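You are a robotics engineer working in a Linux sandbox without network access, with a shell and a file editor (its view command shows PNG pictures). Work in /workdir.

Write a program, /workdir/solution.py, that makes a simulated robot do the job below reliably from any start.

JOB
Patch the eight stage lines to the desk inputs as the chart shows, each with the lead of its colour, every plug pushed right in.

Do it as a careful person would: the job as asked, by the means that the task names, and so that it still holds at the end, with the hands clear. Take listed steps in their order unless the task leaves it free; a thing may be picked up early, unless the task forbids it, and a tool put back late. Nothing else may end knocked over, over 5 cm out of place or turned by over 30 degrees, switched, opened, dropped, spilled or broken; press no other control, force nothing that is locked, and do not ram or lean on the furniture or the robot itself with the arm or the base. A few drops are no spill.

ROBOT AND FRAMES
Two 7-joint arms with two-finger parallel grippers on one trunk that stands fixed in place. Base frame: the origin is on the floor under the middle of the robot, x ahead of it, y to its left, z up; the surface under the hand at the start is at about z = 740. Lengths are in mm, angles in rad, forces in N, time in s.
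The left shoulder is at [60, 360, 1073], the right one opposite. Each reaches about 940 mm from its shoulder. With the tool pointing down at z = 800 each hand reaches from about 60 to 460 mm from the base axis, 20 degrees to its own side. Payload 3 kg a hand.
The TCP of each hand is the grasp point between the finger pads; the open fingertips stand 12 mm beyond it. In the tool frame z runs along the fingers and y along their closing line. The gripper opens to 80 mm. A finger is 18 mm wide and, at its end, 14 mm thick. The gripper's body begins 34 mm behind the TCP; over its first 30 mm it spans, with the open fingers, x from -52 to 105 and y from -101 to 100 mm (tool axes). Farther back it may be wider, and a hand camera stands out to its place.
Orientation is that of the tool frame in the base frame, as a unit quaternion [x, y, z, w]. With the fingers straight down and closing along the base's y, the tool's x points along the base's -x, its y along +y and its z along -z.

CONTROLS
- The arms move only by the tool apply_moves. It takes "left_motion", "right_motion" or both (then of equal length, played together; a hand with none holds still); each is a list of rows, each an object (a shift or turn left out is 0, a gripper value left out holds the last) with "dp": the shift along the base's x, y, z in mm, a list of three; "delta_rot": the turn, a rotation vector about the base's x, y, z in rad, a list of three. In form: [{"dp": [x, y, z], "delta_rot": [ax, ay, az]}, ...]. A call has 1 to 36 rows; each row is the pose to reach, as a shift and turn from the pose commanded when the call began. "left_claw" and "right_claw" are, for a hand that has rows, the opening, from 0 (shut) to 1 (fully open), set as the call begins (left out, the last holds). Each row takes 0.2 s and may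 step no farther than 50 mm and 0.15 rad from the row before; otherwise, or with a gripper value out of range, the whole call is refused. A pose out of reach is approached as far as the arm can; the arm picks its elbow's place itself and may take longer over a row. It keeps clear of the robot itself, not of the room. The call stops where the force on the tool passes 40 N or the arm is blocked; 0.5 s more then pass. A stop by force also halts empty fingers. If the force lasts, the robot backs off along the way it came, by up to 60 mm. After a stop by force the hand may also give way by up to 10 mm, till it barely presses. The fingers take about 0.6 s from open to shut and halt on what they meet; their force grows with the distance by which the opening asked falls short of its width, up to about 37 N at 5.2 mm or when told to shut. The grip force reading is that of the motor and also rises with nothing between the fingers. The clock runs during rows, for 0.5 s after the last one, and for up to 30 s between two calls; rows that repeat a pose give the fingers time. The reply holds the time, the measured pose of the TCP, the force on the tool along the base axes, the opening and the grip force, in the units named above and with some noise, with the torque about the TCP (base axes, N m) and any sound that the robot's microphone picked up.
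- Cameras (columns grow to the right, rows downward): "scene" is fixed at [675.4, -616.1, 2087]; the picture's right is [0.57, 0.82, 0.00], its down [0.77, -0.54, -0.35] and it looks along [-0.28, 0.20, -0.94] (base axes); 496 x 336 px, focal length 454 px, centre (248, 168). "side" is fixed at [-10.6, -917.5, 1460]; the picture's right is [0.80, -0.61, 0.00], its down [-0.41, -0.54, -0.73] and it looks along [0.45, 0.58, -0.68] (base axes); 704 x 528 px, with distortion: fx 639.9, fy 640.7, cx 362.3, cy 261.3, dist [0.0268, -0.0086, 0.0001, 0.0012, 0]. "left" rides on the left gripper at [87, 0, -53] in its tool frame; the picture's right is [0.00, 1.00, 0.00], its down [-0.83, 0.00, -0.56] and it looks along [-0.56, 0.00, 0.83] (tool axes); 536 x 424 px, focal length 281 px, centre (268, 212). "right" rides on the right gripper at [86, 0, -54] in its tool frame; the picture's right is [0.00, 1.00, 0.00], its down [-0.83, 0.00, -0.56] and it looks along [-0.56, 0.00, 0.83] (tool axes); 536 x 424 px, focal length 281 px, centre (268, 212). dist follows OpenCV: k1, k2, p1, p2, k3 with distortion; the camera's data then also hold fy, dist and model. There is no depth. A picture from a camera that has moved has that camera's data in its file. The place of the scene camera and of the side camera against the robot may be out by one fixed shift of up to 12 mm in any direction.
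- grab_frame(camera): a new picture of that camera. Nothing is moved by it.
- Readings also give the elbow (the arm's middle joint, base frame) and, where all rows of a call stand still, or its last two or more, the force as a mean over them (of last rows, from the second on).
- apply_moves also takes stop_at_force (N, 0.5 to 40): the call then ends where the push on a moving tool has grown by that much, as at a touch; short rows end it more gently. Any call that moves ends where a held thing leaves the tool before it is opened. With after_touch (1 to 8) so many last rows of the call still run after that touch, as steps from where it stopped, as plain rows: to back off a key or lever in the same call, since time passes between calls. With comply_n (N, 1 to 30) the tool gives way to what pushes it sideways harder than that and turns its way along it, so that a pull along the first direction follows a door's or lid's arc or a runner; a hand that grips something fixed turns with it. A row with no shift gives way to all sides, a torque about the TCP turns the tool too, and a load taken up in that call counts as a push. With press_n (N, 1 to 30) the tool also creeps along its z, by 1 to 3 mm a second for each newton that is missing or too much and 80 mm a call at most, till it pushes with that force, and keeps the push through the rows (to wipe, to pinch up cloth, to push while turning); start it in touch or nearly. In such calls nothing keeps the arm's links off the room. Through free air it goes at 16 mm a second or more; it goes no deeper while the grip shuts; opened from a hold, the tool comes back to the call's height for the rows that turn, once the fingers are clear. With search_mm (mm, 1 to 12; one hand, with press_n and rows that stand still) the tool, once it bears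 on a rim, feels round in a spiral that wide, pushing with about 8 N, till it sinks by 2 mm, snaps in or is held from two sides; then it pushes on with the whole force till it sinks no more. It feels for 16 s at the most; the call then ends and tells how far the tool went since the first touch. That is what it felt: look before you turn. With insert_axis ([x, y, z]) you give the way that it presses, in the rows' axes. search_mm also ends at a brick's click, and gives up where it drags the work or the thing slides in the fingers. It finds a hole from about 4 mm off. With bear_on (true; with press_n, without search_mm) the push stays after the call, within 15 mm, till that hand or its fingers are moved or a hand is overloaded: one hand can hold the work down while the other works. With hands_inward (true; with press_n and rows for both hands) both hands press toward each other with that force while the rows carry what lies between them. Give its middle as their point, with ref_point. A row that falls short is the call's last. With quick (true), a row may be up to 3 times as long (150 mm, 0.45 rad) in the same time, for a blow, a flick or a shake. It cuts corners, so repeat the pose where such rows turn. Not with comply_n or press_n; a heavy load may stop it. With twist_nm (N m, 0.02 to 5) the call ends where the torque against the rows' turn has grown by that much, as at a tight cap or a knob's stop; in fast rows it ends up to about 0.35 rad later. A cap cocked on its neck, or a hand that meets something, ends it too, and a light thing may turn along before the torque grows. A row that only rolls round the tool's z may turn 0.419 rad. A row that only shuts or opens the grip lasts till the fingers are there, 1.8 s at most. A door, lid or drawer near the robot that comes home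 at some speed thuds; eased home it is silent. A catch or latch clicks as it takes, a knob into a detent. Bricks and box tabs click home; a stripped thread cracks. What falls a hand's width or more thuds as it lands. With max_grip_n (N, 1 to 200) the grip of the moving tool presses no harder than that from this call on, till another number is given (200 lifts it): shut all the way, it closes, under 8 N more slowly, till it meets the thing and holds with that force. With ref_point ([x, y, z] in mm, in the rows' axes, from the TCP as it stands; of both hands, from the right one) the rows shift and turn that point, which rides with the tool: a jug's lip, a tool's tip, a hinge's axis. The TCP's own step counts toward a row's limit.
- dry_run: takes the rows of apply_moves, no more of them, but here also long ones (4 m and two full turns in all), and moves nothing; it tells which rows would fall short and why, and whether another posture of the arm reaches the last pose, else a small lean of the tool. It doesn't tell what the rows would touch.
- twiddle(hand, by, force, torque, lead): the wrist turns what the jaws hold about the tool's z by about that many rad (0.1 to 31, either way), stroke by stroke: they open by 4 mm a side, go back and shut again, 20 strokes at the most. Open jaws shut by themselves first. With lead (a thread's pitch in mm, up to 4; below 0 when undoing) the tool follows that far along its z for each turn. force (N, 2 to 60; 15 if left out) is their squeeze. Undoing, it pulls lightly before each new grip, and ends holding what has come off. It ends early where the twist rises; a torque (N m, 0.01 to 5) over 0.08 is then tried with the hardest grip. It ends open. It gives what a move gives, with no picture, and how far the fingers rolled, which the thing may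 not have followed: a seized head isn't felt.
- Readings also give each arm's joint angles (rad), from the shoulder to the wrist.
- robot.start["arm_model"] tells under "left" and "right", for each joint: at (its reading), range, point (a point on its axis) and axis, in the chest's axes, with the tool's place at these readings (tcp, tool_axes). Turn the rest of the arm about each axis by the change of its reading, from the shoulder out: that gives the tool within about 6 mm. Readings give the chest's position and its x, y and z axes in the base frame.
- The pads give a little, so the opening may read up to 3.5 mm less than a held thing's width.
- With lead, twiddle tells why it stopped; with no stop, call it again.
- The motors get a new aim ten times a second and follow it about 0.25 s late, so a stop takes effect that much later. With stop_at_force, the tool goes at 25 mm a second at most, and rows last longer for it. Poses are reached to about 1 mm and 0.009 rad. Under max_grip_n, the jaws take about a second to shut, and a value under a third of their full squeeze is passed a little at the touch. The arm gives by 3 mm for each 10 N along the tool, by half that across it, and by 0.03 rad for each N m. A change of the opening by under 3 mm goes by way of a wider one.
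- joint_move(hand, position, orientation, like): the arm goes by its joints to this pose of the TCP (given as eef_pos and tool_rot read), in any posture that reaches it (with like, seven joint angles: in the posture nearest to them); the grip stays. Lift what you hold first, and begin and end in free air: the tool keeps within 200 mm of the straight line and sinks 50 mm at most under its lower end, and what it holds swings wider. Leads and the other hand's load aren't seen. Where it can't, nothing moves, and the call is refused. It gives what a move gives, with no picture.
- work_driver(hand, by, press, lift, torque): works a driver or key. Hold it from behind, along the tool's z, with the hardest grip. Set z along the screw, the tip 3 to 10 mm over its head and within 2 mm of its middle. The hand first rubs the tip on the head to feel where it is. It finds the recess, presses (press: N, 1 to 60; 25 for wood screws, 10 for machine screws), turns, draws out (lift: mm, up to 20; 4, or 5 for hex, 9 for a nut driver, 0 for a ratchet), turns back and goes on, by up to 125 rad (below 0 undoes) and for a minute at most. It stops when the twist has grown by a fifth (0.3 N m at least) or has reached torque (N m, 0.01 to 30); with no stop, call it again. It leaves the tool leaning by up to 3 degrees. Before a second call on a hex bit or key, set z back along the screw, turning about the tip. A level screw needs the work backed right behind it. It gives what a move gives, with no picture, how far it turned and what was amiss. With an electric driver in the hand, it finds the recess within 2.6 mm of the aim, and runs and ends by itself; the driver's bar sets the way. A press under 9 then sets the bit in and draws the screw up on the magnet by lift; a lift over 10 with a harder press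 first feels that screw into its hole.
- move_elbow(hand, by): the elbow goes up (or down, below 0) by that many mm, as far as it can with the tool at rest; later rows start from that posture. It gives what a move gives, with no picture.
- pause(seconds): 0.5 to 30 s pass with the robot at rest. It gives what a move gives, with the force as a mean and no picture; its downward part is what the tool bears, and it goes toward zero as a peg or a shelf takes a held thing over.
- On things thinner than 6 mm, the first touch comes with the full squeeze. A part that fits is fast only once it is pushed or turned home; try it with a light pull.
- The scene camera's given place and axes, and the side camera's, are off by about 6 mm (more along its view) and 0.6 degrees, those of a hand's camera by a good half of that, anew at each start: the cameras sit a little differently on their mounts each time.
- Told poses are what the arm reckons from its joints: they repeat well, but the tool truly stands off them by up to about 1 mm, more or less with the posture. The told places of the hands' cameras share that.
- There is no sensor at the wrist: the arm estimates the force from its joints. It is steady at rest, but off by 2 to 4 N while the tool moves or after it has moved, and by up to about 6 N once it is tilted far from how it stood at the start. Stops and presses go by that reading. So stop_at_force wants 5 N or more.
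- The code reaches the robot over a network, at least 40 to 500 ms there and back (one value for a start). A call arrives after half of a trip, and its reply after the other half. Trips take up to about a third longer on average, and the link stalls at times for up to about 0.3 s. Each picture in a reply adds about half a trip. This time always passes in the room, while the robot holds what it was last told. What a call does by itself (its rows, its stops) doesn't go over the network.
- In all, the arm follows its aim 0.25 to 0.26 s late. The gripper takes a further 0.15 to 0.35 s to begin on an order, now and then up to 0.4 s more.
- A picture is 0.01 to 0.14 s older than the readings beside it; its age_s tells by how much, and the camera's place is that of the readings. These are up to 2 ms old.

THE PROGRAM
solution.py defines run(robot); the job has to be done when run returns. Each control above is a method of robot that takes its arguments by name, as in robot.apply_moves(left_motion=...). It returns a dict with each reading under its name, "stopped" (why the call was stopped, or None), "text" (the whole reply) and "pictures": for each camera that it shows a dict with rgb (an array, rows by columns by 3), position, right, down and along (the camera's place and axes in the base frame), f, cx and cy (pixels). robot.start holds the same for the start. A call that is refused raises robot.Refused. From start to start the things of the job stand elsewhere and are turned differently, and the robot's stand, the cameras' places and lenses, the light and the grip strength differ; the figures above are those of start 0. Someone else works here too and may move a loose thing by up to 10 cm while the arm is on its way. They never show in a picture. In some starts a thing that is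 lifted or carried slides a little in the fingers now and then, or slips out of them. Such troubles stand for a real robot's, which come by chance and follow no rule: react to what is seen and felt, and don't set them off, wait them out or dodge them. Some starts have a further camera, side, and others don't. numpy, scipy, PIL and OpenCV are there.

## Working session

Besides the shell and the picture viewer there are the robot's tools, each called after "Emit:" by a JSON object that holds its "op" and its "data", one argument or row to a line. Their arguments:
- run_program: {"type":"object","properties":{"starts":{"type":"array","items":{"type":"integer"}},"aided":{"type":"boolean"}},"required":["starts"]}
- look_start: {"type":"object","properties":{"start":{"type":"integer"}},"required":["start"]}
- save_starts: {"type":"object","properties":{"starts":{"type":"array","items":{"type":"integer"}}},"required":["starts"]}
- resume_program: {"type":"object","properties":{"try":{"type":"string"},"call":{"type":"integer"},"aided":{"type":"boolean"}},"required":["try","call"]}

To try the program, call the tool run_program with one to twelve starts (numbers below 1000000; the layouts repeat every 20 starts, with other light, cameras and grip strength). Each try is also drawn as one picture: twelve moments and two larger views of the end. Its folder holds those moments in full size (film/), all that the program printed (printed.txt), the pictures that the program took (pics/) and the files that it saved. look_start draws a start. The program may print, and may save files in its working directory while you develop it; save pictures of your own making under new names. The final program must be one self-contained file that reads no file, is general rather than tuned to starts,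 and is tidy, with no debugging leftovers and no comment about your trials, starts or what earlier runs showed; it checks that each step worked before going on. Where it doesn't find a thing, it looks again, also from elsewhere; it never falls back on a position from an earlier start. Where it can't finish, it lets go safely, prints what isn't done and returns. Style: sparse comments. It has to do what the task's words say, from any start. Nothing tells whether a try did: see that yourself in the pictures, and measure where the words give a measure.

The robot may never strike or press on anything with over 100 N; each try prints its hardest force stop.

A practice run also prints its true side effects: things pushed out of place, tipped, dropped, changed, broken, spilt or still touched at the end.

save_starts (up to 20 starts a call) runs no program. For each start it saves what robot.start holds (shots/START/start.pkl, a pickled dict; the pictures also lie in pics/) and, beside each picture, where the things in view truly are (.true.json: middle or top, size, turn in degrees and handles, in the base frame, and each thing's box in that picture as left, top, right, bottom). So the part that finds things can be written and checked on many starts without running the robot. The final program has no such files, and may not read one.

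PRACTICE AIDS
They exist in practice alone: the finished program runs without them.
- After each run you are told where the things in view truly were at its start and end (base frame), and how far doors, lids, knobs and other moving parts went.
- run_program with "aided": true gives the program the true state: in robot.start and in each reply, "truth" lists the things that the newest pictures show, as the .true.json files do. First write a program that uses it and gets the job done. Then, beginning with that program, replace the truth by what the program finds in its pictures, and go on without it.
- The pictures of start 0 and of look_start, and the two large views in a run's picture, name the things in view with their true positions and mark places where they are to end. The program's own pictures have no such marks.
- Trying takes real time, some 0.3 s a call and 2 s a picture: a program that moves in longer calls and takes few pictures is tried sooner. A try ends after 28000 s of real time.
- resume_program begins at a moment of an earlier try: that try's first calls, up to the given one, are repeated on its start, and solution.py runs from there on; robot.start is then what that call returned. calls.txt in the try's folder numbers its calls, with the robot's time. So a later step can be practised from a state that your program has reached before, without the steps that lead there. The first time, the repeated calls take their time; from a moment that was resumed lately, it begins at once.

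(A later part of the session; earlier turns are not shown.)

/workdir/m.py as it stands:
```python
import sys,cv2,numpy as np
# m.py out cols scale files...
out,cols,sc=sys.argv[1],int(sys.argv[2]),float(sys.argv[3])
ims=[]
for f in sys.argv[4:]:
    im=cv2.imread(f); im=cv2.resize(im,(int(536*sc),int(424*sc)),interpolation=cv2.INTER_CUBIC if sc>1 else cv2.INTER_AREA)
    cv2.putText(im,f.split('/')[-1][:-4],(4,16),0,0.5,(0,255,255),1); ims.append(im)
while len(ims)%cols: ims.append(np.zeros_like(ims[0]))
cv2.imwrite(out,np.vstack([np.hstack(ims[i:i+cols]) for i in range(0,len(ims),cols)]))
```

View /workdir/tmp/o.png

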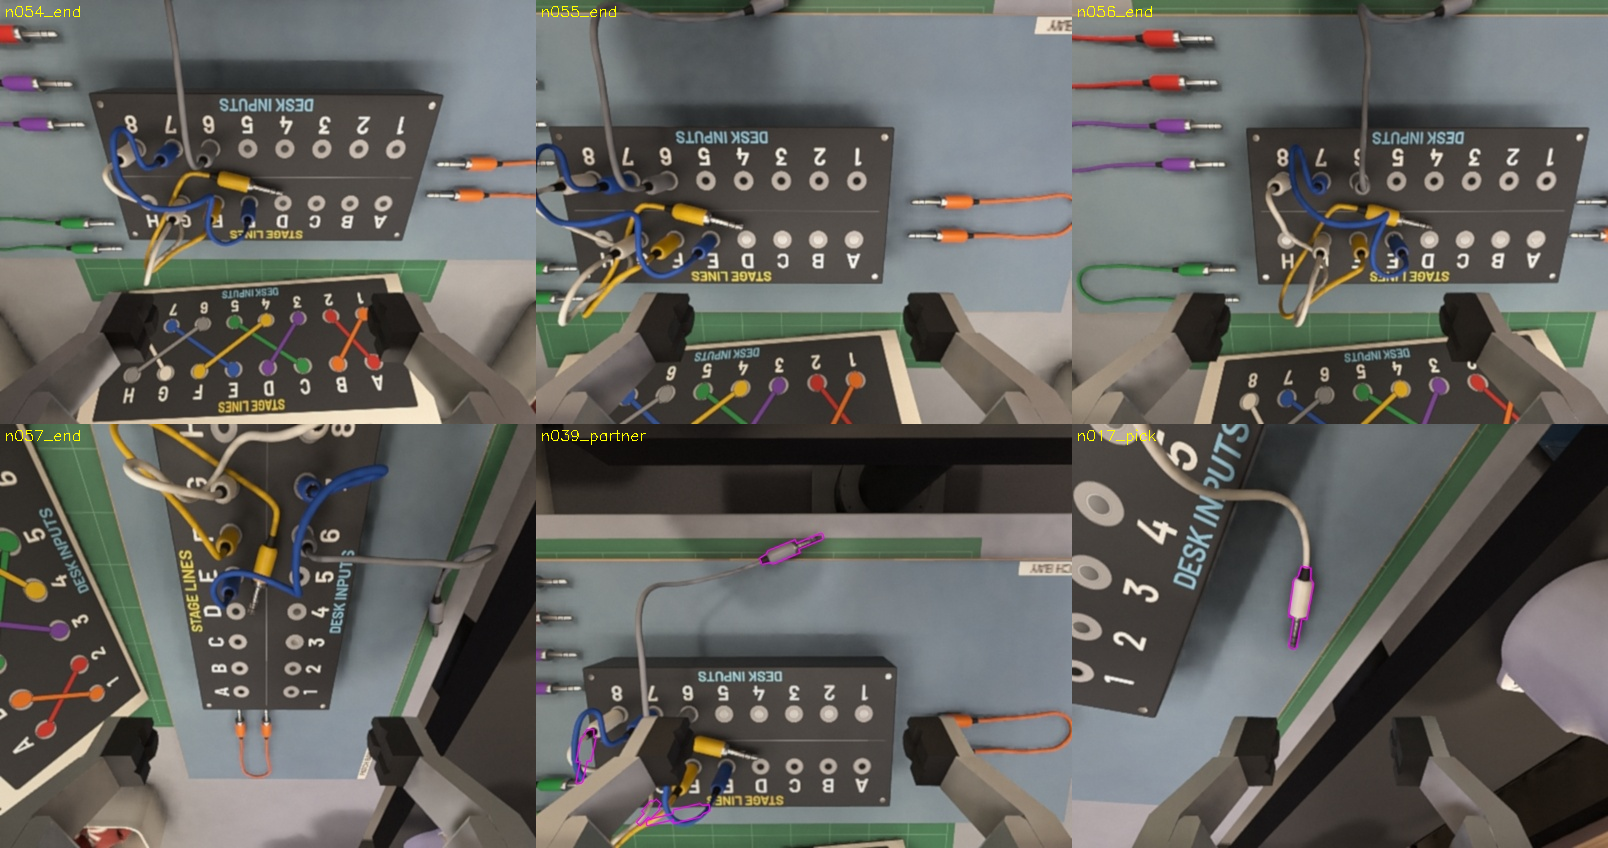

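```bash
cd /workdir && cat lg.sh; ./lg.sh 011 0 | sed -n '10,26p;56,150p' | cut -c1-230; ls runs/011_start0
```

```text
#!/bin/bash
# lg.sh run start from [to]
sed -n "${3:-11},${4:-\$}p" /workdir/runs/$1_start$2/log.txt | sed 's/real=[0-9]* //; s/apply_moves //; s/array//g; s/np.float64//g; s/  */ /g; s/ (the readings are from after the stop); the commanded pose is now the measured one//' | cut -c1-${W:-260}
 #25 t=46.7 rows=1 p=[-118.3 239.8 -35.4] F=[-0.4, 0.2, 0.9] w=17.2 q=[-1.5, -0.5, 2.5, 2.6, 1.1, 0.4, 1.6] stopped in row 1 (right hand): the force on the tool passed its limit at 40 N
n003_TROUBLE [] no plug between the fingers
 #27 t=49.1 rows=4 p=[-118.3 239.9 -35.5] F=[-0.5, -0.3, 0.9] w=26.2 q=[-1.5, -0.5, 2.5, 2.6, 1.1, 0.4, 1.6]
 #28 t=50.9 rows=4 p=[-118.2 239.9 129.8] F=[-0.8, -0.5, -0.6] w=26.2 q=[-0.4, -0.4, 1.2, 2.7, 0.6, 0.7, 1.9]
 #29 t=54.2 rows=12 p=[-39.9 100.4 240.3] F=[-2.5, 1.6, -0.6] w=26.2 q=[-0.1, -0.5, 0.5, 2.6, 0.3, 1.0, 0.2]
 #30 joint_move t=55.8 rows=0 p=[-40.4 100.4 239.2] F=[-0.8, 2.0, -0.7] w=26.2 q=[0.2, -0.4, 0.2, 2.6, 0.1, 1.0, 0.3]
 #31 t=57.5 rows=4 p=[-89.5 234.7 170.7] F=[-0.5, 0.1, 1.6] w=79.9 q=[0.3, -0.0, 0.3, 2.4, 0.3, 1.2, 0.5]
n004_lead [('yellow', ([-156., 235., -42.]), 'hd', -91, 'sl', 7, 0.64), ('yellow', ([-119., 235., -41.]), 'hd', -89, 'sl', 4, 0.63)]
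 #33 t=62.8 rows=16 p=[-118.3 240.5 74.9] F=[-1.8, 0.7, 0.1] w=43.7 q=[-0.7, -0.2, 1.5, 2.7, 0.4, 0.5, 2.1]
n005_pick [('yellow', ([-118., 234., -41.]), 'hd', -90, 'sl', 0, 0.6)]
 #35 dry every row is in reach
grip 0.6 [-117.8 240.4 -36. ] [-90. 0. 0. 0. 26.] 2
 #36 t=66.1 rows=3 p=[-117.5 239.6 -15.5] F=[-0.2, 0.7, 0.6] w=28.6 q=[-1.4, -0.4, 2.4, 2.6, 1.0, 0.4, 1.6]
 #37 t=68.2 rows=1 p=[-117.4 240. -35.5] F=[-1.6, 0.1, 0.5] w=27.9 q=[-1.5, -0.5, 2.5, 2.6, 1.1, 0.3, 1.6]
 #38 t=70.6 rows=1 p=[-117.5 240. -35.6] F=[-0.9, 0.8, 0.4] w=13.1 q=[-1.5, -0.5, 2.5, 2.6, 1.1, 0.3, 1.6]
 #39 t=76.0 rows=22 p=[-124.5 346.9 320.7] F=[0.6, 0.9, -0.3] w=13.1 q=[0.1, -0.3, 0.8, 2.2, 0.3, 1.2, 0.7]
hanging
 #67 t=128.3 rows=1 p=[ 27.8 -51.8 66. ] F=[-0.2, 0.5, -1.5] w=12.8 q=[-0.0, 0.1, -0.0, 2.6, 0.2, 0.5, -1.8]
 #68 t=129.8 rows=1 p=[ 27.7 -51.8 50.4] F=[0.4, -0.8, 5.1] w=12.8 q=[-0.0, 0.1, -0.0, 2.6, 0.3, 0.4, -1.8]
entered 9.4
 #69 t=132.3 rows=8 p=[ 28.5 -52.7 31.2] F=[-5.0, -4.6, 20.8] w=12.8 q=[-0.0, 0.2, 0.0, 2.6, 0.3, 0.4, -1.9] heard: snap
pushed True [ 4.5 -1.6 28.3] [-5.0, -4.6, 20.8]
 #70 t=133.9 rows=4 p=[ 27.2 -51. 31.4] F=[-1.0, -0.4, 1.3] w=19.7 q=[-0.0, 0.2, 0.0, 2.6, 0.3, 0.4, -1.9]
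 #71 t=135.3 rows=3 p=[ 27.1 -51. 131.6] F=[-1.1, 0.9, -1.5] w=19.7 q=[-0.0, -0.1, -0.0, 2.6, 0.2, 0.6, -1.7]
second in
===== white
 #73 t=139.2 rows=13 p=[-17.9 234.3 171. ] F=[-1.2, 0.2, 0.1] w=80.1 q=[0.2, 0.1, 0.4, 2.2, 0.2, 1.2, 0.5]
n012_lead [('white', ([-78., 234., -40.]), 'hd', -89, 'sl', 3, 0.64), ('white', ([-40., 234., -41.]), 'hd', -90, 'sl', 3, 0.62)]
 #75 t=146.1 rows=16 p=[-39.3 239.1 74.8] F=[-0.9, 0.2, 0.2] w=42.0 q=[2.1, 0.8, -1.4, 2.4, 1.1, 0.9, 1.5]
n013_pick [('white', ([-40., 234., -42.]), 'hd', -90, 'sl', 0, 0.61)]
 #77 dry every row is in reach
grip 0.6 [-39.7 240.2 -36. ] [-89.9 0. 0. 0. 26. ] 2
 #78 t=149.2 rows=3 p=[-39.3 239.6 -15.7] F=[-1.7, 0.6, 0.7] w=26.0 q=[1.9, 0.9, -1.1, 2.4, 1.3, 0.8, 1.4]
 #79 t=150.9 rows=1 p=[-39.6 239.9 -35.2] F=[-0.9, 1.2, 0.4] w=26.0 q=[1.9, 0.9, -1.1, 2.4, 1.4, 0.8, 1.3]
 #80 t=152.8 rows=1 p=[-39.4 239.9 -35.2] F=[-1.8, 0.5, 0.6] w=13.3 q=[1.9, 0.9, -1.1, 2.4, 1.4, 0.8, 1.3]
 #81 t=158.3 rows=23 p=[-124.5 211.1 320.6] F=[-1.7, 1.4, 0.6] w=13.3 q=[2.6, 1.1, -2.2, 2.4, 0.8, 1.6, 0.0]
hanging
 #82 t=161.7 rows=13 p=[-124.7 -79.2 75.2] F=[0.5, 1.7, 0.4] w=13.3 q=[2.0, 0.7, -1.9, 2.9, 0.9, 0.9, -0.7]
laid
 #83 t=163.5 rows=5 p=[-127.5 -79.8 25.3] F=[0.0, 0.6, 2.3] w=13.3 q=[1.3, 0.6, -1.2, 2.6, 0.5, 1.2, -0.5]
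 #84 t=166.3 rows=10 p=[-78.8 -79.7 46.7] F=[-2.3, -0.6, -0.1] w=13.3 q=[1.9, 0.3, -1.7, 2.9, 1.0, 0.4, -0.8]
 #85 t=167.9 rows=4 p=[-83.9 -79.2 46.9] F=[-1.6, -0.6, -0.5] w=12.8 q=[1.9, 0.3, -1.7, 2.9, 1.0, 0.4, -0.8]
 #87 t=170.0 rows=4 p=[ -27.7 -119.2 79.2] F=[-1.0, 1.0, 0.1] w=12.8 q=[1.6, 0.4, -1.7, 2.7, 0.8, 0.6, -0.7]
n014_held [('white', '', 'hd', 0, 'sl', -87, 0.62)] [ 3.4 -1. 58.4] -3.2
 #89 t=171.6 rows=1 p=[ -27.5 -118.3 65. ] F=[0.0, 2.5, 0.2] w=12.8 q=[1.6, 0.3, -1.6, 2.8, 0.8, 0.4, -0.8]
 #90 t=173.1 rows=1 p=[ -27.7 -118.3 47.1] F=[-4.4, 1.3, 3.0] w=12.8 q=[1.3, 0.3, -1.4, 2.8, 0.8, 0.4, -0.8]
entered 11.4
 #91 t=175.5 rows=8 p=[ -27.4 -118.1 28.1] F=[-6.9, 1.1, 26.6] w=12.8 q=[1.1, 0.3, -1.1, 2.7, 0.9, 0.3, -0.8] heard: snap
pushed True [ 1.3 -0.1 30.4] [-6.9, 1.1, 26.6]
 #92 t=177.2 rows=4 p=[ -27.1 -118.3 28.5] F=[-1.2, 0.0, -1.9] w=19.7 q=[1.1, 0.3, -1.1, 2.7, 0.9, 0.3, -0.8]
 #93 t=178.8 rows=3 p=[ -27.1 -118.1 129.1] F=[-1.5, 0.8, 0.0] w=19.7 q=[1.9, 0.5, -2.0, 2.8, 0.8, 0.7, -0.8]
first in
 #95 t=181.0 rows=4 p=[ -39.5 -100.5 240.8] F=[-1.1, -0.3, -1.1] w=19.7 q=[2.1, 0.8, -2.3, 2.6, 0.6, 1.2, -0.7]
 #96 joint_move t=186.1 rows=0 p=[ -40.4 -100. 240. ] F=[0.5, 1.9, 0.0] w=19.7 q=[-0.1, -0.5, -0.1, 2.7, -0.0, 1.0, -0.1]
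 #97 t=187.9 rows=4 p=[-90.3 -9. 169.8] F=[-1.1, 1.1, 1.0] w=80.1 q=[0.0, -0.3, 0.1, 2.6, 0.1, 1.2, 0.1]
n016_partner [('white', ([-134., 33., -26.]), 'hd', 106, 'sl', 22, 0.63)]
 #99 t=193.4 rows=20 p=[-132.5 27.5 90.2] F=[-0.5, 0.3, 0.9] w=42.0 q=[0.5, -0.4, -0.3, 3.0, -0.2, 0.7, -1.7]
n017_pick [('white', ([-134., 37., -42.]), 'hd', 109, 'sl', 1, 0.6)]
 #101 dry every row is in reach
grip 6.2 [-132.3 31.7 -36. ] [108.5 0. 0. 0. 42. ] 0
 #102 t=196.7 rows=4 p=[-131.4 31.6 -15.8] F=[-1.4, 0.2, 0.8] w=42.0 q=[0.3, 0.1, 0.1, 3.0, 0.4, -0.0, -1.9]
 #103 t=198.3 rows=1 p=[-132.1 31.5 -34.6] F=[-3.3, 1.1, 6.7] w=42.0 q=[0.2, 0.2, 0.2, 3.0, 0.4, -0.1, -1.9]
 #104 t=201.6 rows=1 p=[-131.8 32. -34.6] F=[-4.1, -1.3, 4.9] w=13.3 q=[0.2, 0.3, 0.2, 3.0, 0.3, -0.1, -1.9]
 #105 t=203.4 rows=19 p=[-130. 32.7 -33.9] F=[-0.6, 0.2, 0.0] w=13.3 q=[0.2, 0.3, 0.3, 2.9, 1.0, -0.1, -2.4] stopped in row 1 (right hand): the force on the tool passed its limit at 40 N
n018_TROUBLE [] the arm did not get there
 #107 t=205.8 rows=4 p=[-130.2 32.6 -34.4] F=[-0.4, -0.1, 0.2] w=26.4 q=[0.2, 0.3, 0.3, 2.9, 1.0, -0.1, -2.4]
 #108 t=210.9 rows=4 p=[-129.4 32.2 129.6] F=[-0.5, 0.0, 0.2] w=26.4 q=[2.4, 1.1, -2.0, 2.9, 1.0, 1.3, -2.4]
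 #109 t=215.7 rows=16 p=[-39.9 32.7 239.5] F=[-2.3, 0.0, -2.2] w=26.4 q=[2.0, 1.3, -2.1, 2.6, 1.0, 1.6, -0.6]
 #110 joint_move t=221.1 rows=0 p=[-40.6 33.1 239.7] F=[-0.4, 1.0, -0.5] w=26.4 q=[-0.1, -0.5, 0.3, 2.7, 0.2, 1.0, 0.1]
 #111 t=223.0 rows=3 p=[-89.9 -8.5 170.2] F=[-0.7, -0.1, 1.0] w=80.1 q=[-0.1, -0.3, 0.2, 2.6, 0.1, 1.2, 0.0]
n019_partner [('white', ([-134., 34., -26.]), 'hd', 107, 'sl', 23, 0.63), ('white', ([ 107., -149., -26.]), 'hd', -125, 'sl', 21, 0.52)]
 #113 t=228.5 rows=17 p=[-131.2 28.8 90.2] F=[-1.6, -0.9, 2.0] w=43.4 q=[0.4, -0.4, -0.1, 3.0, -0.1, 0.7, -1.6]
n020_pick [('white', ([-134., 38., -42.]), 'hd', 109, 'sl', 1, 0.6)]
 #115 dry every row is in reach
grip 6.0 [-131.5 32.8 -36. ] [109.5 0. 0. 0. 42. ] 0
 #116 t=232.3 rows=3 p=[-131.1 32.9 -15.9] F=[-1.8, 1.2, 0.4] w=43.2 q=[0.3, 0.1, 0.1, 3.0, 0.2, -0.0, -1.8]
 #117 t=234.1 rows=1 p=[-130.8 32.7 -34.5] F=[-0.3, 0.7, -0.1] w=46.1 q=[0.2, 0.2, 0.1, 3.0, 0.2, -0.1, -1.8] stopped in row 1 (right hand): the force on the tool passed its limit at 40 N
 #118 t=237.5 rows=1 p=[-130.9 32.9 -34.6] F=[-0.3, 0.8, -0.1] w=13.1 q=[0.2, 0.2, 0.1, 3.0, 0.2, -0.1, -1.8]
 #119 t=240.0 rows=19 p=[-130.2 32.1 -34.8] F=[-1.2, 1.9, 1.1] w=13.1 q=[0.2, 0.2, 0.1, 3.0, 0.2, -0.1, -1.8] stopped in row 1 (right hand): the force on the tool passed its limit at 40 N
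n021_TROUBLE [] the arm did not get there
 #121 t=242.5 rows=4 p=[-130.2 32. -34.7] F=[-0.6, 1.1, 0.1] w=26.2 q=[0.2, 0.2, 0.1, 3.0, 0.2, -0.1, -1.8]
 #122 t=248.4 rows=4 p=[-129.9 31.6 130.5] F=[-1.1, -0.1, 0.4] w=26.2 q=[2.5, 0.9, -2.1, 2.9, 0.9, 1.1, -2.3]
 #123 t=253.2 rows=16 p=[-39.9 31.8 239.8] F=[-0.4, -0.1, -1.0] w=26.2 q=[2.1, 1.1, -2.1, 2.6, 0.9, 1.5, -0.5]
 #124 joint_move t=258.8 rows=0 p=[-40.1 32.2 239.6] F=[-1.2, 0.4, -0.5] w=26.2 q=[-0.1, -0.5, 0.3, 2.7, 0.2, 1.0, 0.1]
 #125 t=260.4 rows=4 p=[-90.9 -9.3 170.5] F=[-1.4, -1.3, 1.0] w=79.7 q=[-0.1, -0.3, 0.2, 2.6, 0.1, 1.2, 0.0]
n022_partner [('white', ([-133., 33., -26.]), 'hd', 108, 'sl', 22, 0.63)]
 #127 t=265.4 rows=17 p=[-131.5 27.6 90.6] F=[-0.7, -0.3, 0.8] w=42.5 q=[0.4, -0.4, -0.1, 3.0, -0.1, 0.7, -1.6]
n023_pick [('white', ([-133., 38., -42.]), 'hd', 109, 'sl', 1, 0.6)]
 #129 dry every row is in reach
grip 5.9 [-130.9 32.1 -36. ] [109.4 0. 0. 0. 42. ] 0
 #130 t=268.3 rows=3 p=[-131.4 32.3 -15.4] F=[-0.8, 0.6, 0.4] w=42.5 q=[0.3, 0.1, 0.1, 3.0, 0.2, -0.0, -1.8]
 #131 t=270.1 rows=1 p=[-130.7 31.9 -34.3] F=[-2.0, 0.9, 0.3] w=42.5 q=[0.2, 0.2, 0.1, 3.0, 0.2, -0.1, -1.8] stopped in row 1 (right hand): the force on the tool passed its limit at 40 N
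 #132 t=273.3 rows=1 p=[-130.7 31.9 -34.2] F=[-1.6, 0.2, -1.3] w=13.3 q=[0.2, 0.2, 0.1, 3.0, 0.2, -0.1, -1.8]
 #133 t=281.1 rows=19 p=[-127.7 -79.3 24.8] F=[-0.5, 1.6, 1.2] w=13.3 q=[1.4, 0.8, -1.3, 2.6, 0.7, 1.3, -0.7]
 #134 t=284.0 rows=10 p=[-79.4 -79. 46. ] F=[-3.2, 2.0, 0.6] w=13.1 q=[1.8, 0.6, -1.6, 2.9, 1.3, 0.6, -1.0]
 #135 t=285.6 rows=4 p=[-84.6 -79.1 45.9] F=[-1.3, -0.5, -0.6] w=12.6 q=[1.8, 0.6, -1.6, 2.9, 1.3, 0.6, -1.0]
 #137 t=290.0 rows=16 p=[ 28.2 -85. 78.3] F=[-1.0, -0.2, 0.1] w=12.6 q=[1.3, 0.2, -1.3, 2.6, 0.4, 0.5, -2.0]
n024_held [('white', '', 'hd', 0, 'sl', -89, 0.59)] [ 1.7 -0.9 65.7] -0.6
 #139 t=291.7 rows=1 p=[ 27.1 -84.2 71.6] F=[-1.8, -0.2, 0.6] w=12.6 q=[1.2, 0.2, -1.3, 2.6, 0.5, 0.5, -2.0]
 #140 t=293.2 rows=1 p=[ 27.7 -83.4 54.3] F=[1.8, 3.6, 1.1] w=12.6 q=[1.1, 0.3, -1.1, 2.6, 0.6, 0.5, -2.1]
entered 11.5
 #141 t=295.7 rows=8 p=[ 28.4 -82.4 33.9] F=[-2.7, 5.9, 16.5] w=12.6 q=[1.0, 0.3, -1.0, 2.6, 0.7, 0.5, -2.2] heard: snap
pushed True [-1.3 -1.3 31.9] [-2.7, 5.9, 16.5]
 #142 t=297.3 rows=4 p=[ 27.5 -84. 34. ] F=[-0.9, 0.7, -1.1] w=19.6 q=[1.0, 0.3, -1.0, 2.6, 0.7, 0.5, -2.2]
 #143 t=299.5 rows=3 p=[ 27.6 -84.1 134. ] F=[-1.0, 2.2, 0.8] w=19.6 q=[1.8, 0.3, -1.9, 2.6, 0.5, 0.7, -2.0]
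second in
===== blue
 #145 t=303.2 rows=12 p=[-39.4 -84.5 240.9] F=[-1.6, -1.6, 1.5] w=19.6 q=[2.0, 1.0, -2.2, 2.6, 0.8, 1.3, -0.8]
 #146 joint_move t=308.4 rows=0 p=[-39.4 -84.8 240. ] F=[-1.3, 0.0, 0.5] w=19.6 q=[-0.1, -0.5, -0.0, 2.7, -0.0, 1.0, -0.1]
 #147 t=311.0 rows=9 p=[ 39. 235.1 170.1] F=[-1.0, 0.4, 1.3] w=79.9 q=[0.2, 0.3, 0.3, 2.0, 0.1, 1.3, 0.5]
n026_lead [('blue', ([116., 235., -41.]), 'hd', -88, 'sl', 1, 0.57), ('blue', ([ 78., 234., -41.]), 'hd', -89, 'sl', -3, 0.57)]
 #149 t=315.8 rows=16 p=[ 77.9 241.2 73.6] F=[-1.4, 1.7, -0.6] w=41.8 q=[0.6, 0.3, -0.1, 2.2, 0.0, 0.6, 2.1]
calls.txt
film
film.png
log.txt
n001_lead.jpg
n001_lead.pkl
n002_pick.jpg
n002_pick.pkl
n003_TROUBLE.jpg
n003_TROUBLE.pkl
n004_lead.jpg
n004_lead.pkl
n005_pick.jpg
n005_pick.pkl
n006_held.jpg
n006_held.pkl
n007_side_first_in.jpg
n008_partner.jpg
n008_partner.pkl
n009_pick.jpg
n009_pick.pkl
n010_held.jpg
n010_held.pkl
n011_side_second_in.jpg
n012_lead.jpg
n012_lead.pkl
n013_pick.jpg
n013_pick.pkl
n014_held.jpg
n014_held.pkl
n015_side_first_in.jpg
n016_partner.jpg
n016_partner.pkl
n017_pick.jpg
n017_pick.pkl
n018_TROUBLE.jpg
n018_TROUBLE.pkl
n019_partner.jpg
n019_partner.pkl
n020_pick.jpg
n020_pick.pkl
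n021_TROUBLE.jpg
n021_TROUBLE.pkl
n022_partner.jpg
n022_partner.pkl
n023_pick.jpg
n023_pick.pkl
n024_held.jpg
n024_held.pkl
n025_side_second_in.jpg
n026_lead.jpg
n026_lead.pkl
n027_pick.jpg
n027_pick.pkl
n028_held.jpg
n028_held.pkl
n029_held.jpg
n029_held.pkl
n030_side_first_in.jpg
n031_partner.jpg
n031_partner.pkl
n032_pick.jpg
n032_pick.pkl
n033_held.jpg
n033_held.pkl
n034_side_second_in.jpg
n035_lead.jpg
n035_lead.pkl
n036_pick.jpg
n036_pick.pkl
n037_held.jpg
n037_held.pkl
n038_side_first_in.jpg
n039_partner.jpg
n039_partner.pkl
n040_pick.jpg
n040_pick.pkl
n041_TROUBLE.jpg
n041_TROUBLE.pkl
n042_partner.jpg
n042_partner.pkl
n043_pick.jpg
n043_pick.pkl
n044_TROUBLE.jpg
n044_TROUBLE.pkl
n045_partner.jpg
n045_partner.pkl
n046_pick.jpg
n046_pick.pkl
n047_TROUBLE.jpg
n047_TROUBLE.pkl
n048_partner.jpg
n048_partner.pkl
n049_pick.jpg
n049_pick.pkl
n050_TROUBLE.jpg
n050_TROUBLE.pkl
n051_partner.jpg
n051_partner.pkl
n052_pick.jpg
n052_pick.pkl
n053_TROUBLE.jpg
n053_TROUBLE.pkl
n054_end.jpg
n054_end.pkl
n055_end.jpg
n055_end.pkl
n056_end.jpg
n056_end.pkl
n057_end.jpg
n057_end.pkl
pics
printed.txt
solution.py
```

```bash
cd /workdir && python3 - <<'E'
import cv2,glob,numpy as np
fs=sorted(glob.glob('runs/011_start0/*side*.jpg'))
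ims=[]
for f in fs:
    im=cv2.imread(f)[130:400,200:520]
    im=cv2.resize(im,None,fx=1.5,fy=1.5,interpolation=cv2.INTER_CUBIC)
    cv2.putText(im,f.split('/')[-1],(5,15),0,0.5,(0,255,255),1)
    ims.append(im)
while len(ims)%4: ims.append(ims[0]*0)
cv2.imwrite('tmp/o.png',np.vstack([np.hstack(ims[i:i+4]) for i in range(0,len(ims),4)]))
E
python3 m.py tmp/o2.png 4 0.9 runs/011_start0/n0{16_partner,19_partner,22_partner,24_held,28_held,31_partner,33_held,37_held}.jpg
```

```text
(no output)
```

View /workdir/tmp/o.png

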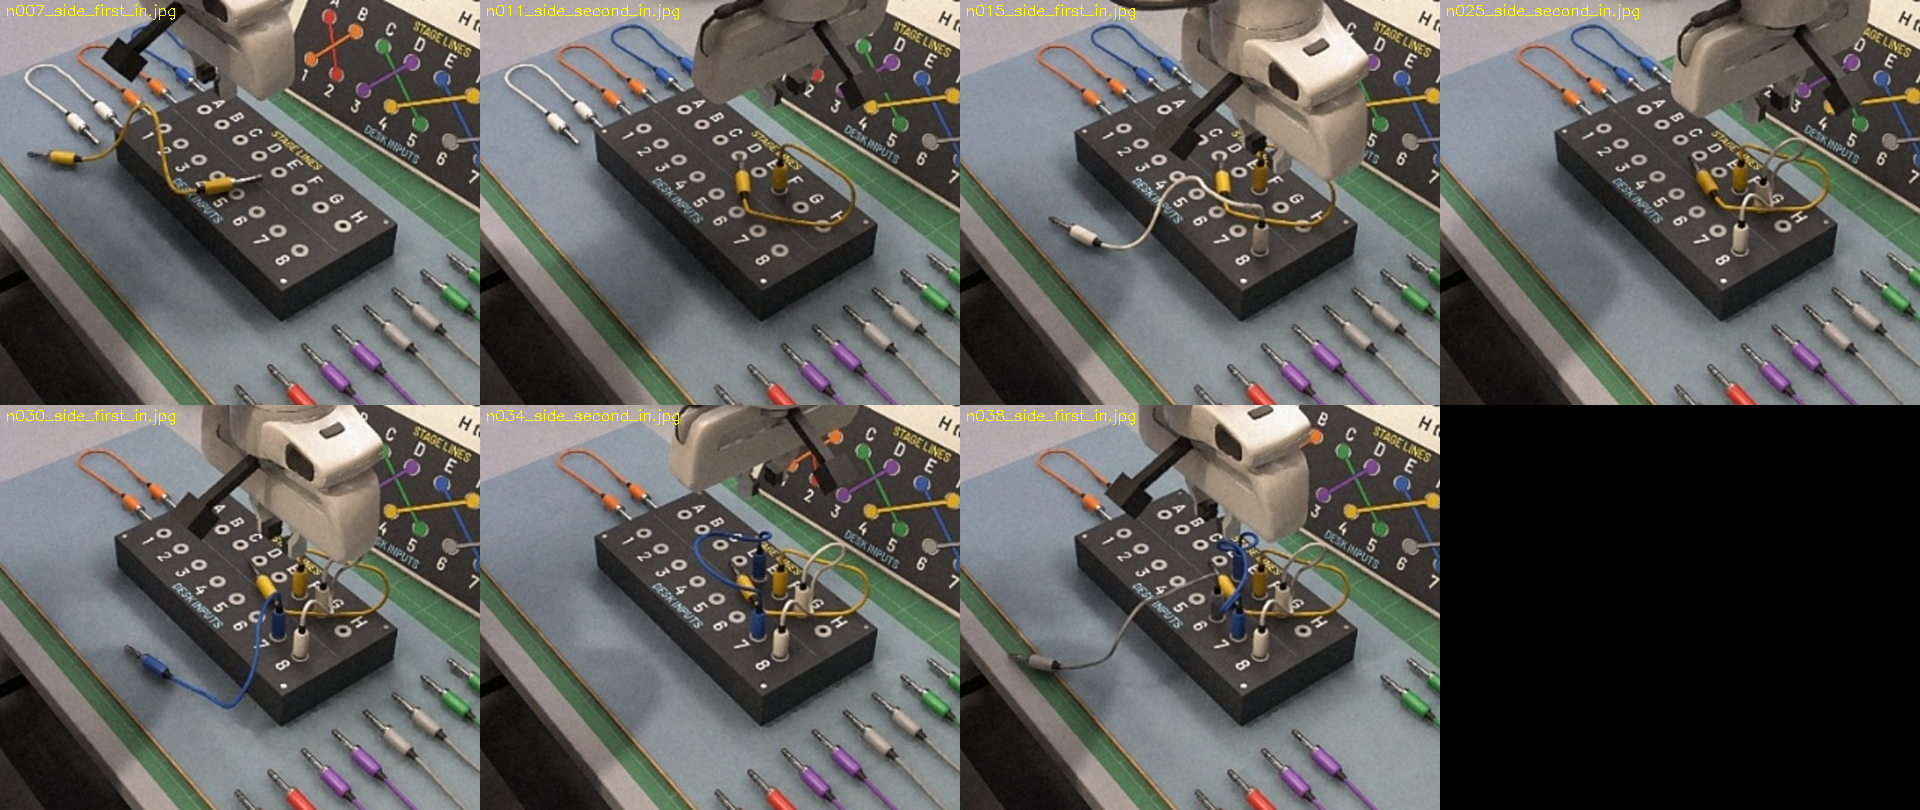

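View /workdir/tmp/o2.png

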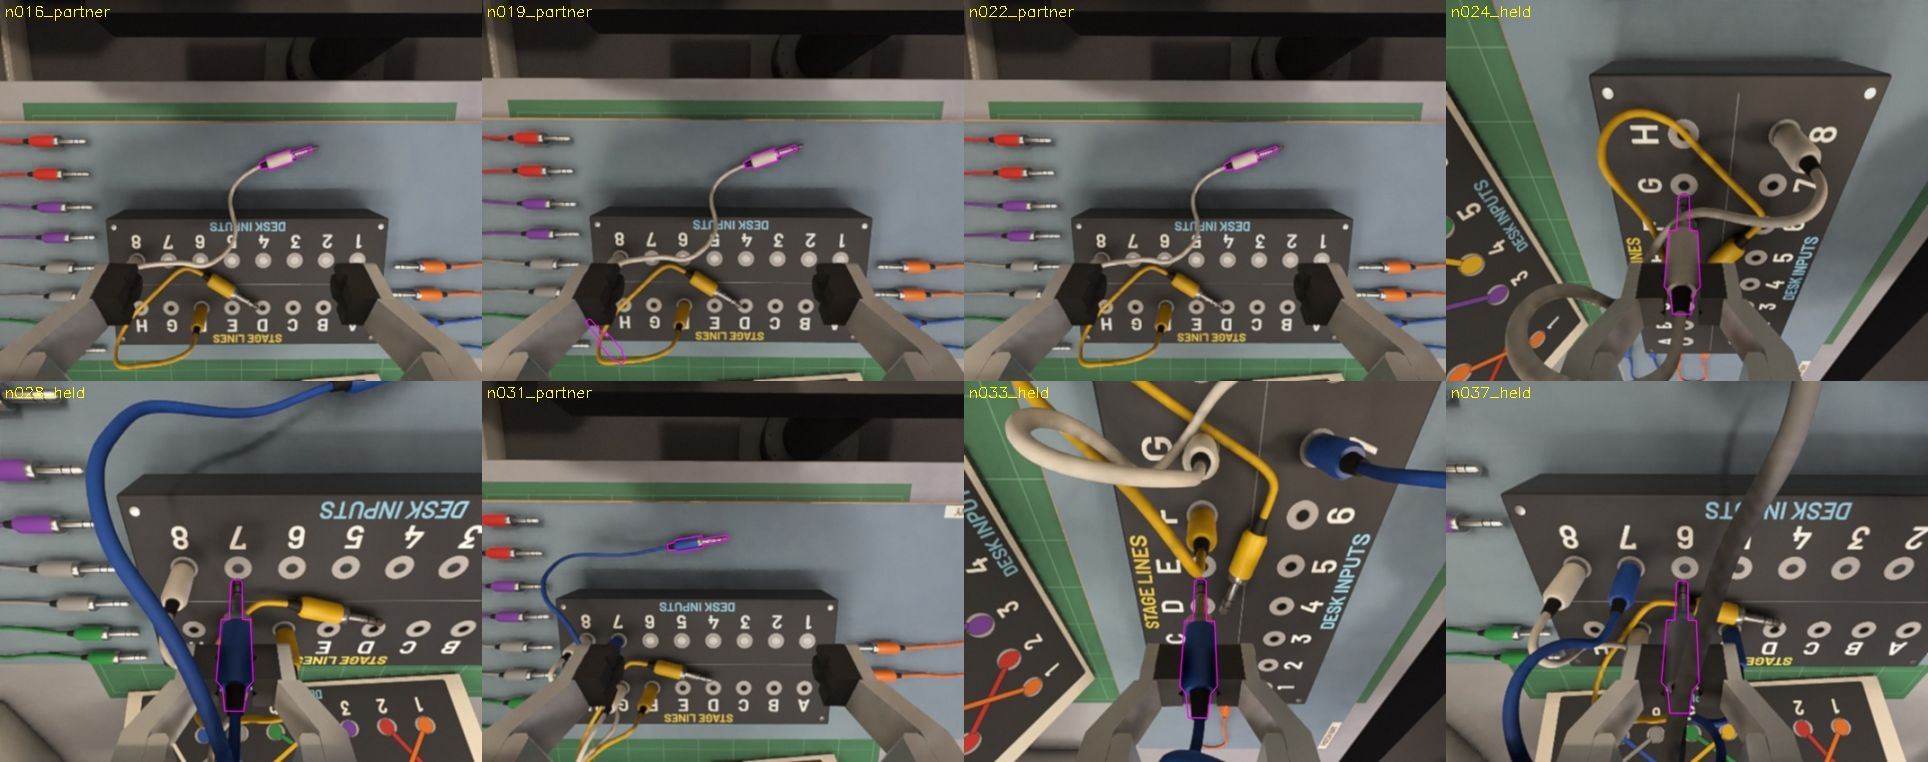

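```bash
cd /workdir && ./lg.sh 011 0 | sed -n '26,46p' | cut -c1-230; ls runs/011_start0/film runs/011_start0/pics | head -60; python3 m.py tmp/o.png 3 1.2 runs/011_start0/n006_held.jpg runs/011_start0/n008_partner.jpg runs/011_start0/n007_side_first_in.jpg
```

```text
hanging
 #40 t=79.3 rows=13 p=[-124.8 57.2 75.8] F=[-0.4, 0.9, -0.2] w=13.1 q=[-0.1, -0.3, 0.5, 3.0, 0.3, 0.6, 0.2]
laid
 #41 t=81.1 rows=5 p=[-127.7 56.4 25.1] F=[-1.1, 3.5, 0.5] w=13.1 q=[-0.1, 0.2, 0.4, 2.6, 0.1, 1.0, 0.2]
 #42 t=83.9 rows=10 p=[-78.9 56.7 47.2] F=[-1.3, -1.0, -0.3] w=13.3 q=[-0.1, -0.1, 0.5, 3.0, 0.1, 0.2, 0.3]
 #43 t=85.6 rows=4 p=[-84.5 56.3 46.9] F=[0.2, -1.0, -0.6] w=12.8 q=[-0.1, -0.1, 0.5, 3.0, 0.1, 0.2, 0.3]
 #45 t=87.5 rows=4 p=[-27.2 16.3 78.5] F=[-0.2, 1.3, -1.9] w=12.8 q=[-0.2, -0.1, 0.3, 2.8, 0.1, 0.4, 0.1]
n006_held [('yellow', '', 'hd', 0, 'sl', -87, 0.6)] [ 3.2 -0.5 58.7] -3.4
 #47 t=89.2 rows=1 p=[-27.2 17.1 65.7] F=[-0.9, 1.5, -0.2] w=12.8 q=[-0.2, -0.1, 0.4, 2.8, 0.0, 0.3, 0.2]
 #48 t=90.6 rows=1 p=[-28.2 17.8 47.6] F=[-1.0, -0.8, 1.7] w=12.8 q=[-0.2, 0.0, 0.4, 2.8, -0.1, 0.3, 0.2]
entered 11.2
 #49 t=93.0 rows=8 p=[-27.6 17.9 28. ] F=[-4.8, 0.4, 20.4] w=12.8 q=[-0.2, 0.1, 0.3, 2.8, -0.2, 0.2, 0.3] heard: snap
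pushed True [ 1.1 0.4 30.8] [-4.8, 0.4, 20.4]
 #50 t=94.7 rows=4 p=[-28.2 17. 28.1] F=[-1.7, 0.8, 1.0] w=19.7 q=[-0.2, 0.1, 0.3, 2.8, -0.2, 0.2, 0.3]
 #51 t=96.1 rows=3 p=[-28.5 17.6 128.4] F=[-1.7, 0.3, -0.6] w=19.7 q=[-0.2, -0.3, 0.4, 2.8, 0.2, 0.5, 0.0] heard: pop
first in
 #53 t=98.8 rows=5 p=[-89.7 126.5 170.9] F=[-2.0, 0.0, 0.5] w=80.1 q=[-0.1, -0.2, 0.5, 2.5, 0.3, 1.2, 0.2]
n008_partner [('yellow', ([-123., 182., -41.]), 'hd', 124, 'sl', 10, 0.66)]
 #55 t=104.7 rows=21 p=[-119.1 176.8 75.5] F=[-0.3, -0.3, -0.3] w=42.0 q=[0.4, -0.1, 0.3, 2.9, 0.1, 0.4, -1.6]
n009_pick [('yellow', ([-122., 182., -36.]), 'hd', 125, 'sl', 8, 0.59)]
 #57 dry every row is in reach
runs/011_start0/film:
00_0s.png
01_26s.png
02_54s.png
03_81s.png
04_105s.png
05_134s.png
06_177s.png
07_223s.png
08_281s.png
09_352s.png
10_438s.png
11_519s.png

runs/011_start0/pics:
000_left.json
000_left.png
000_right.json
000_right.png
000_scene.json
000_scene.png
000_side.json
000_side.png
004_right.json
004_right.png
006_right.json
006_right.png
008_right.json
008_right.png
011_right.json
011_right.png
013_right.json
013_right.png
016_right.json
016_right.png
018_right.json
018_right.png
021_right.json
021_right.png
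024_right.json
024_right.png
027_right.json
027_right.png
033_right.json
033_right.png
040_right.json
040_right.png
043_right.json
043_right.png
056_right.json
056_right.png
059_right.json
059_right.png
066_side.json
066_side.png
069_right.json
069_right.png
072_right.json
072_right.png
082_right.json
```

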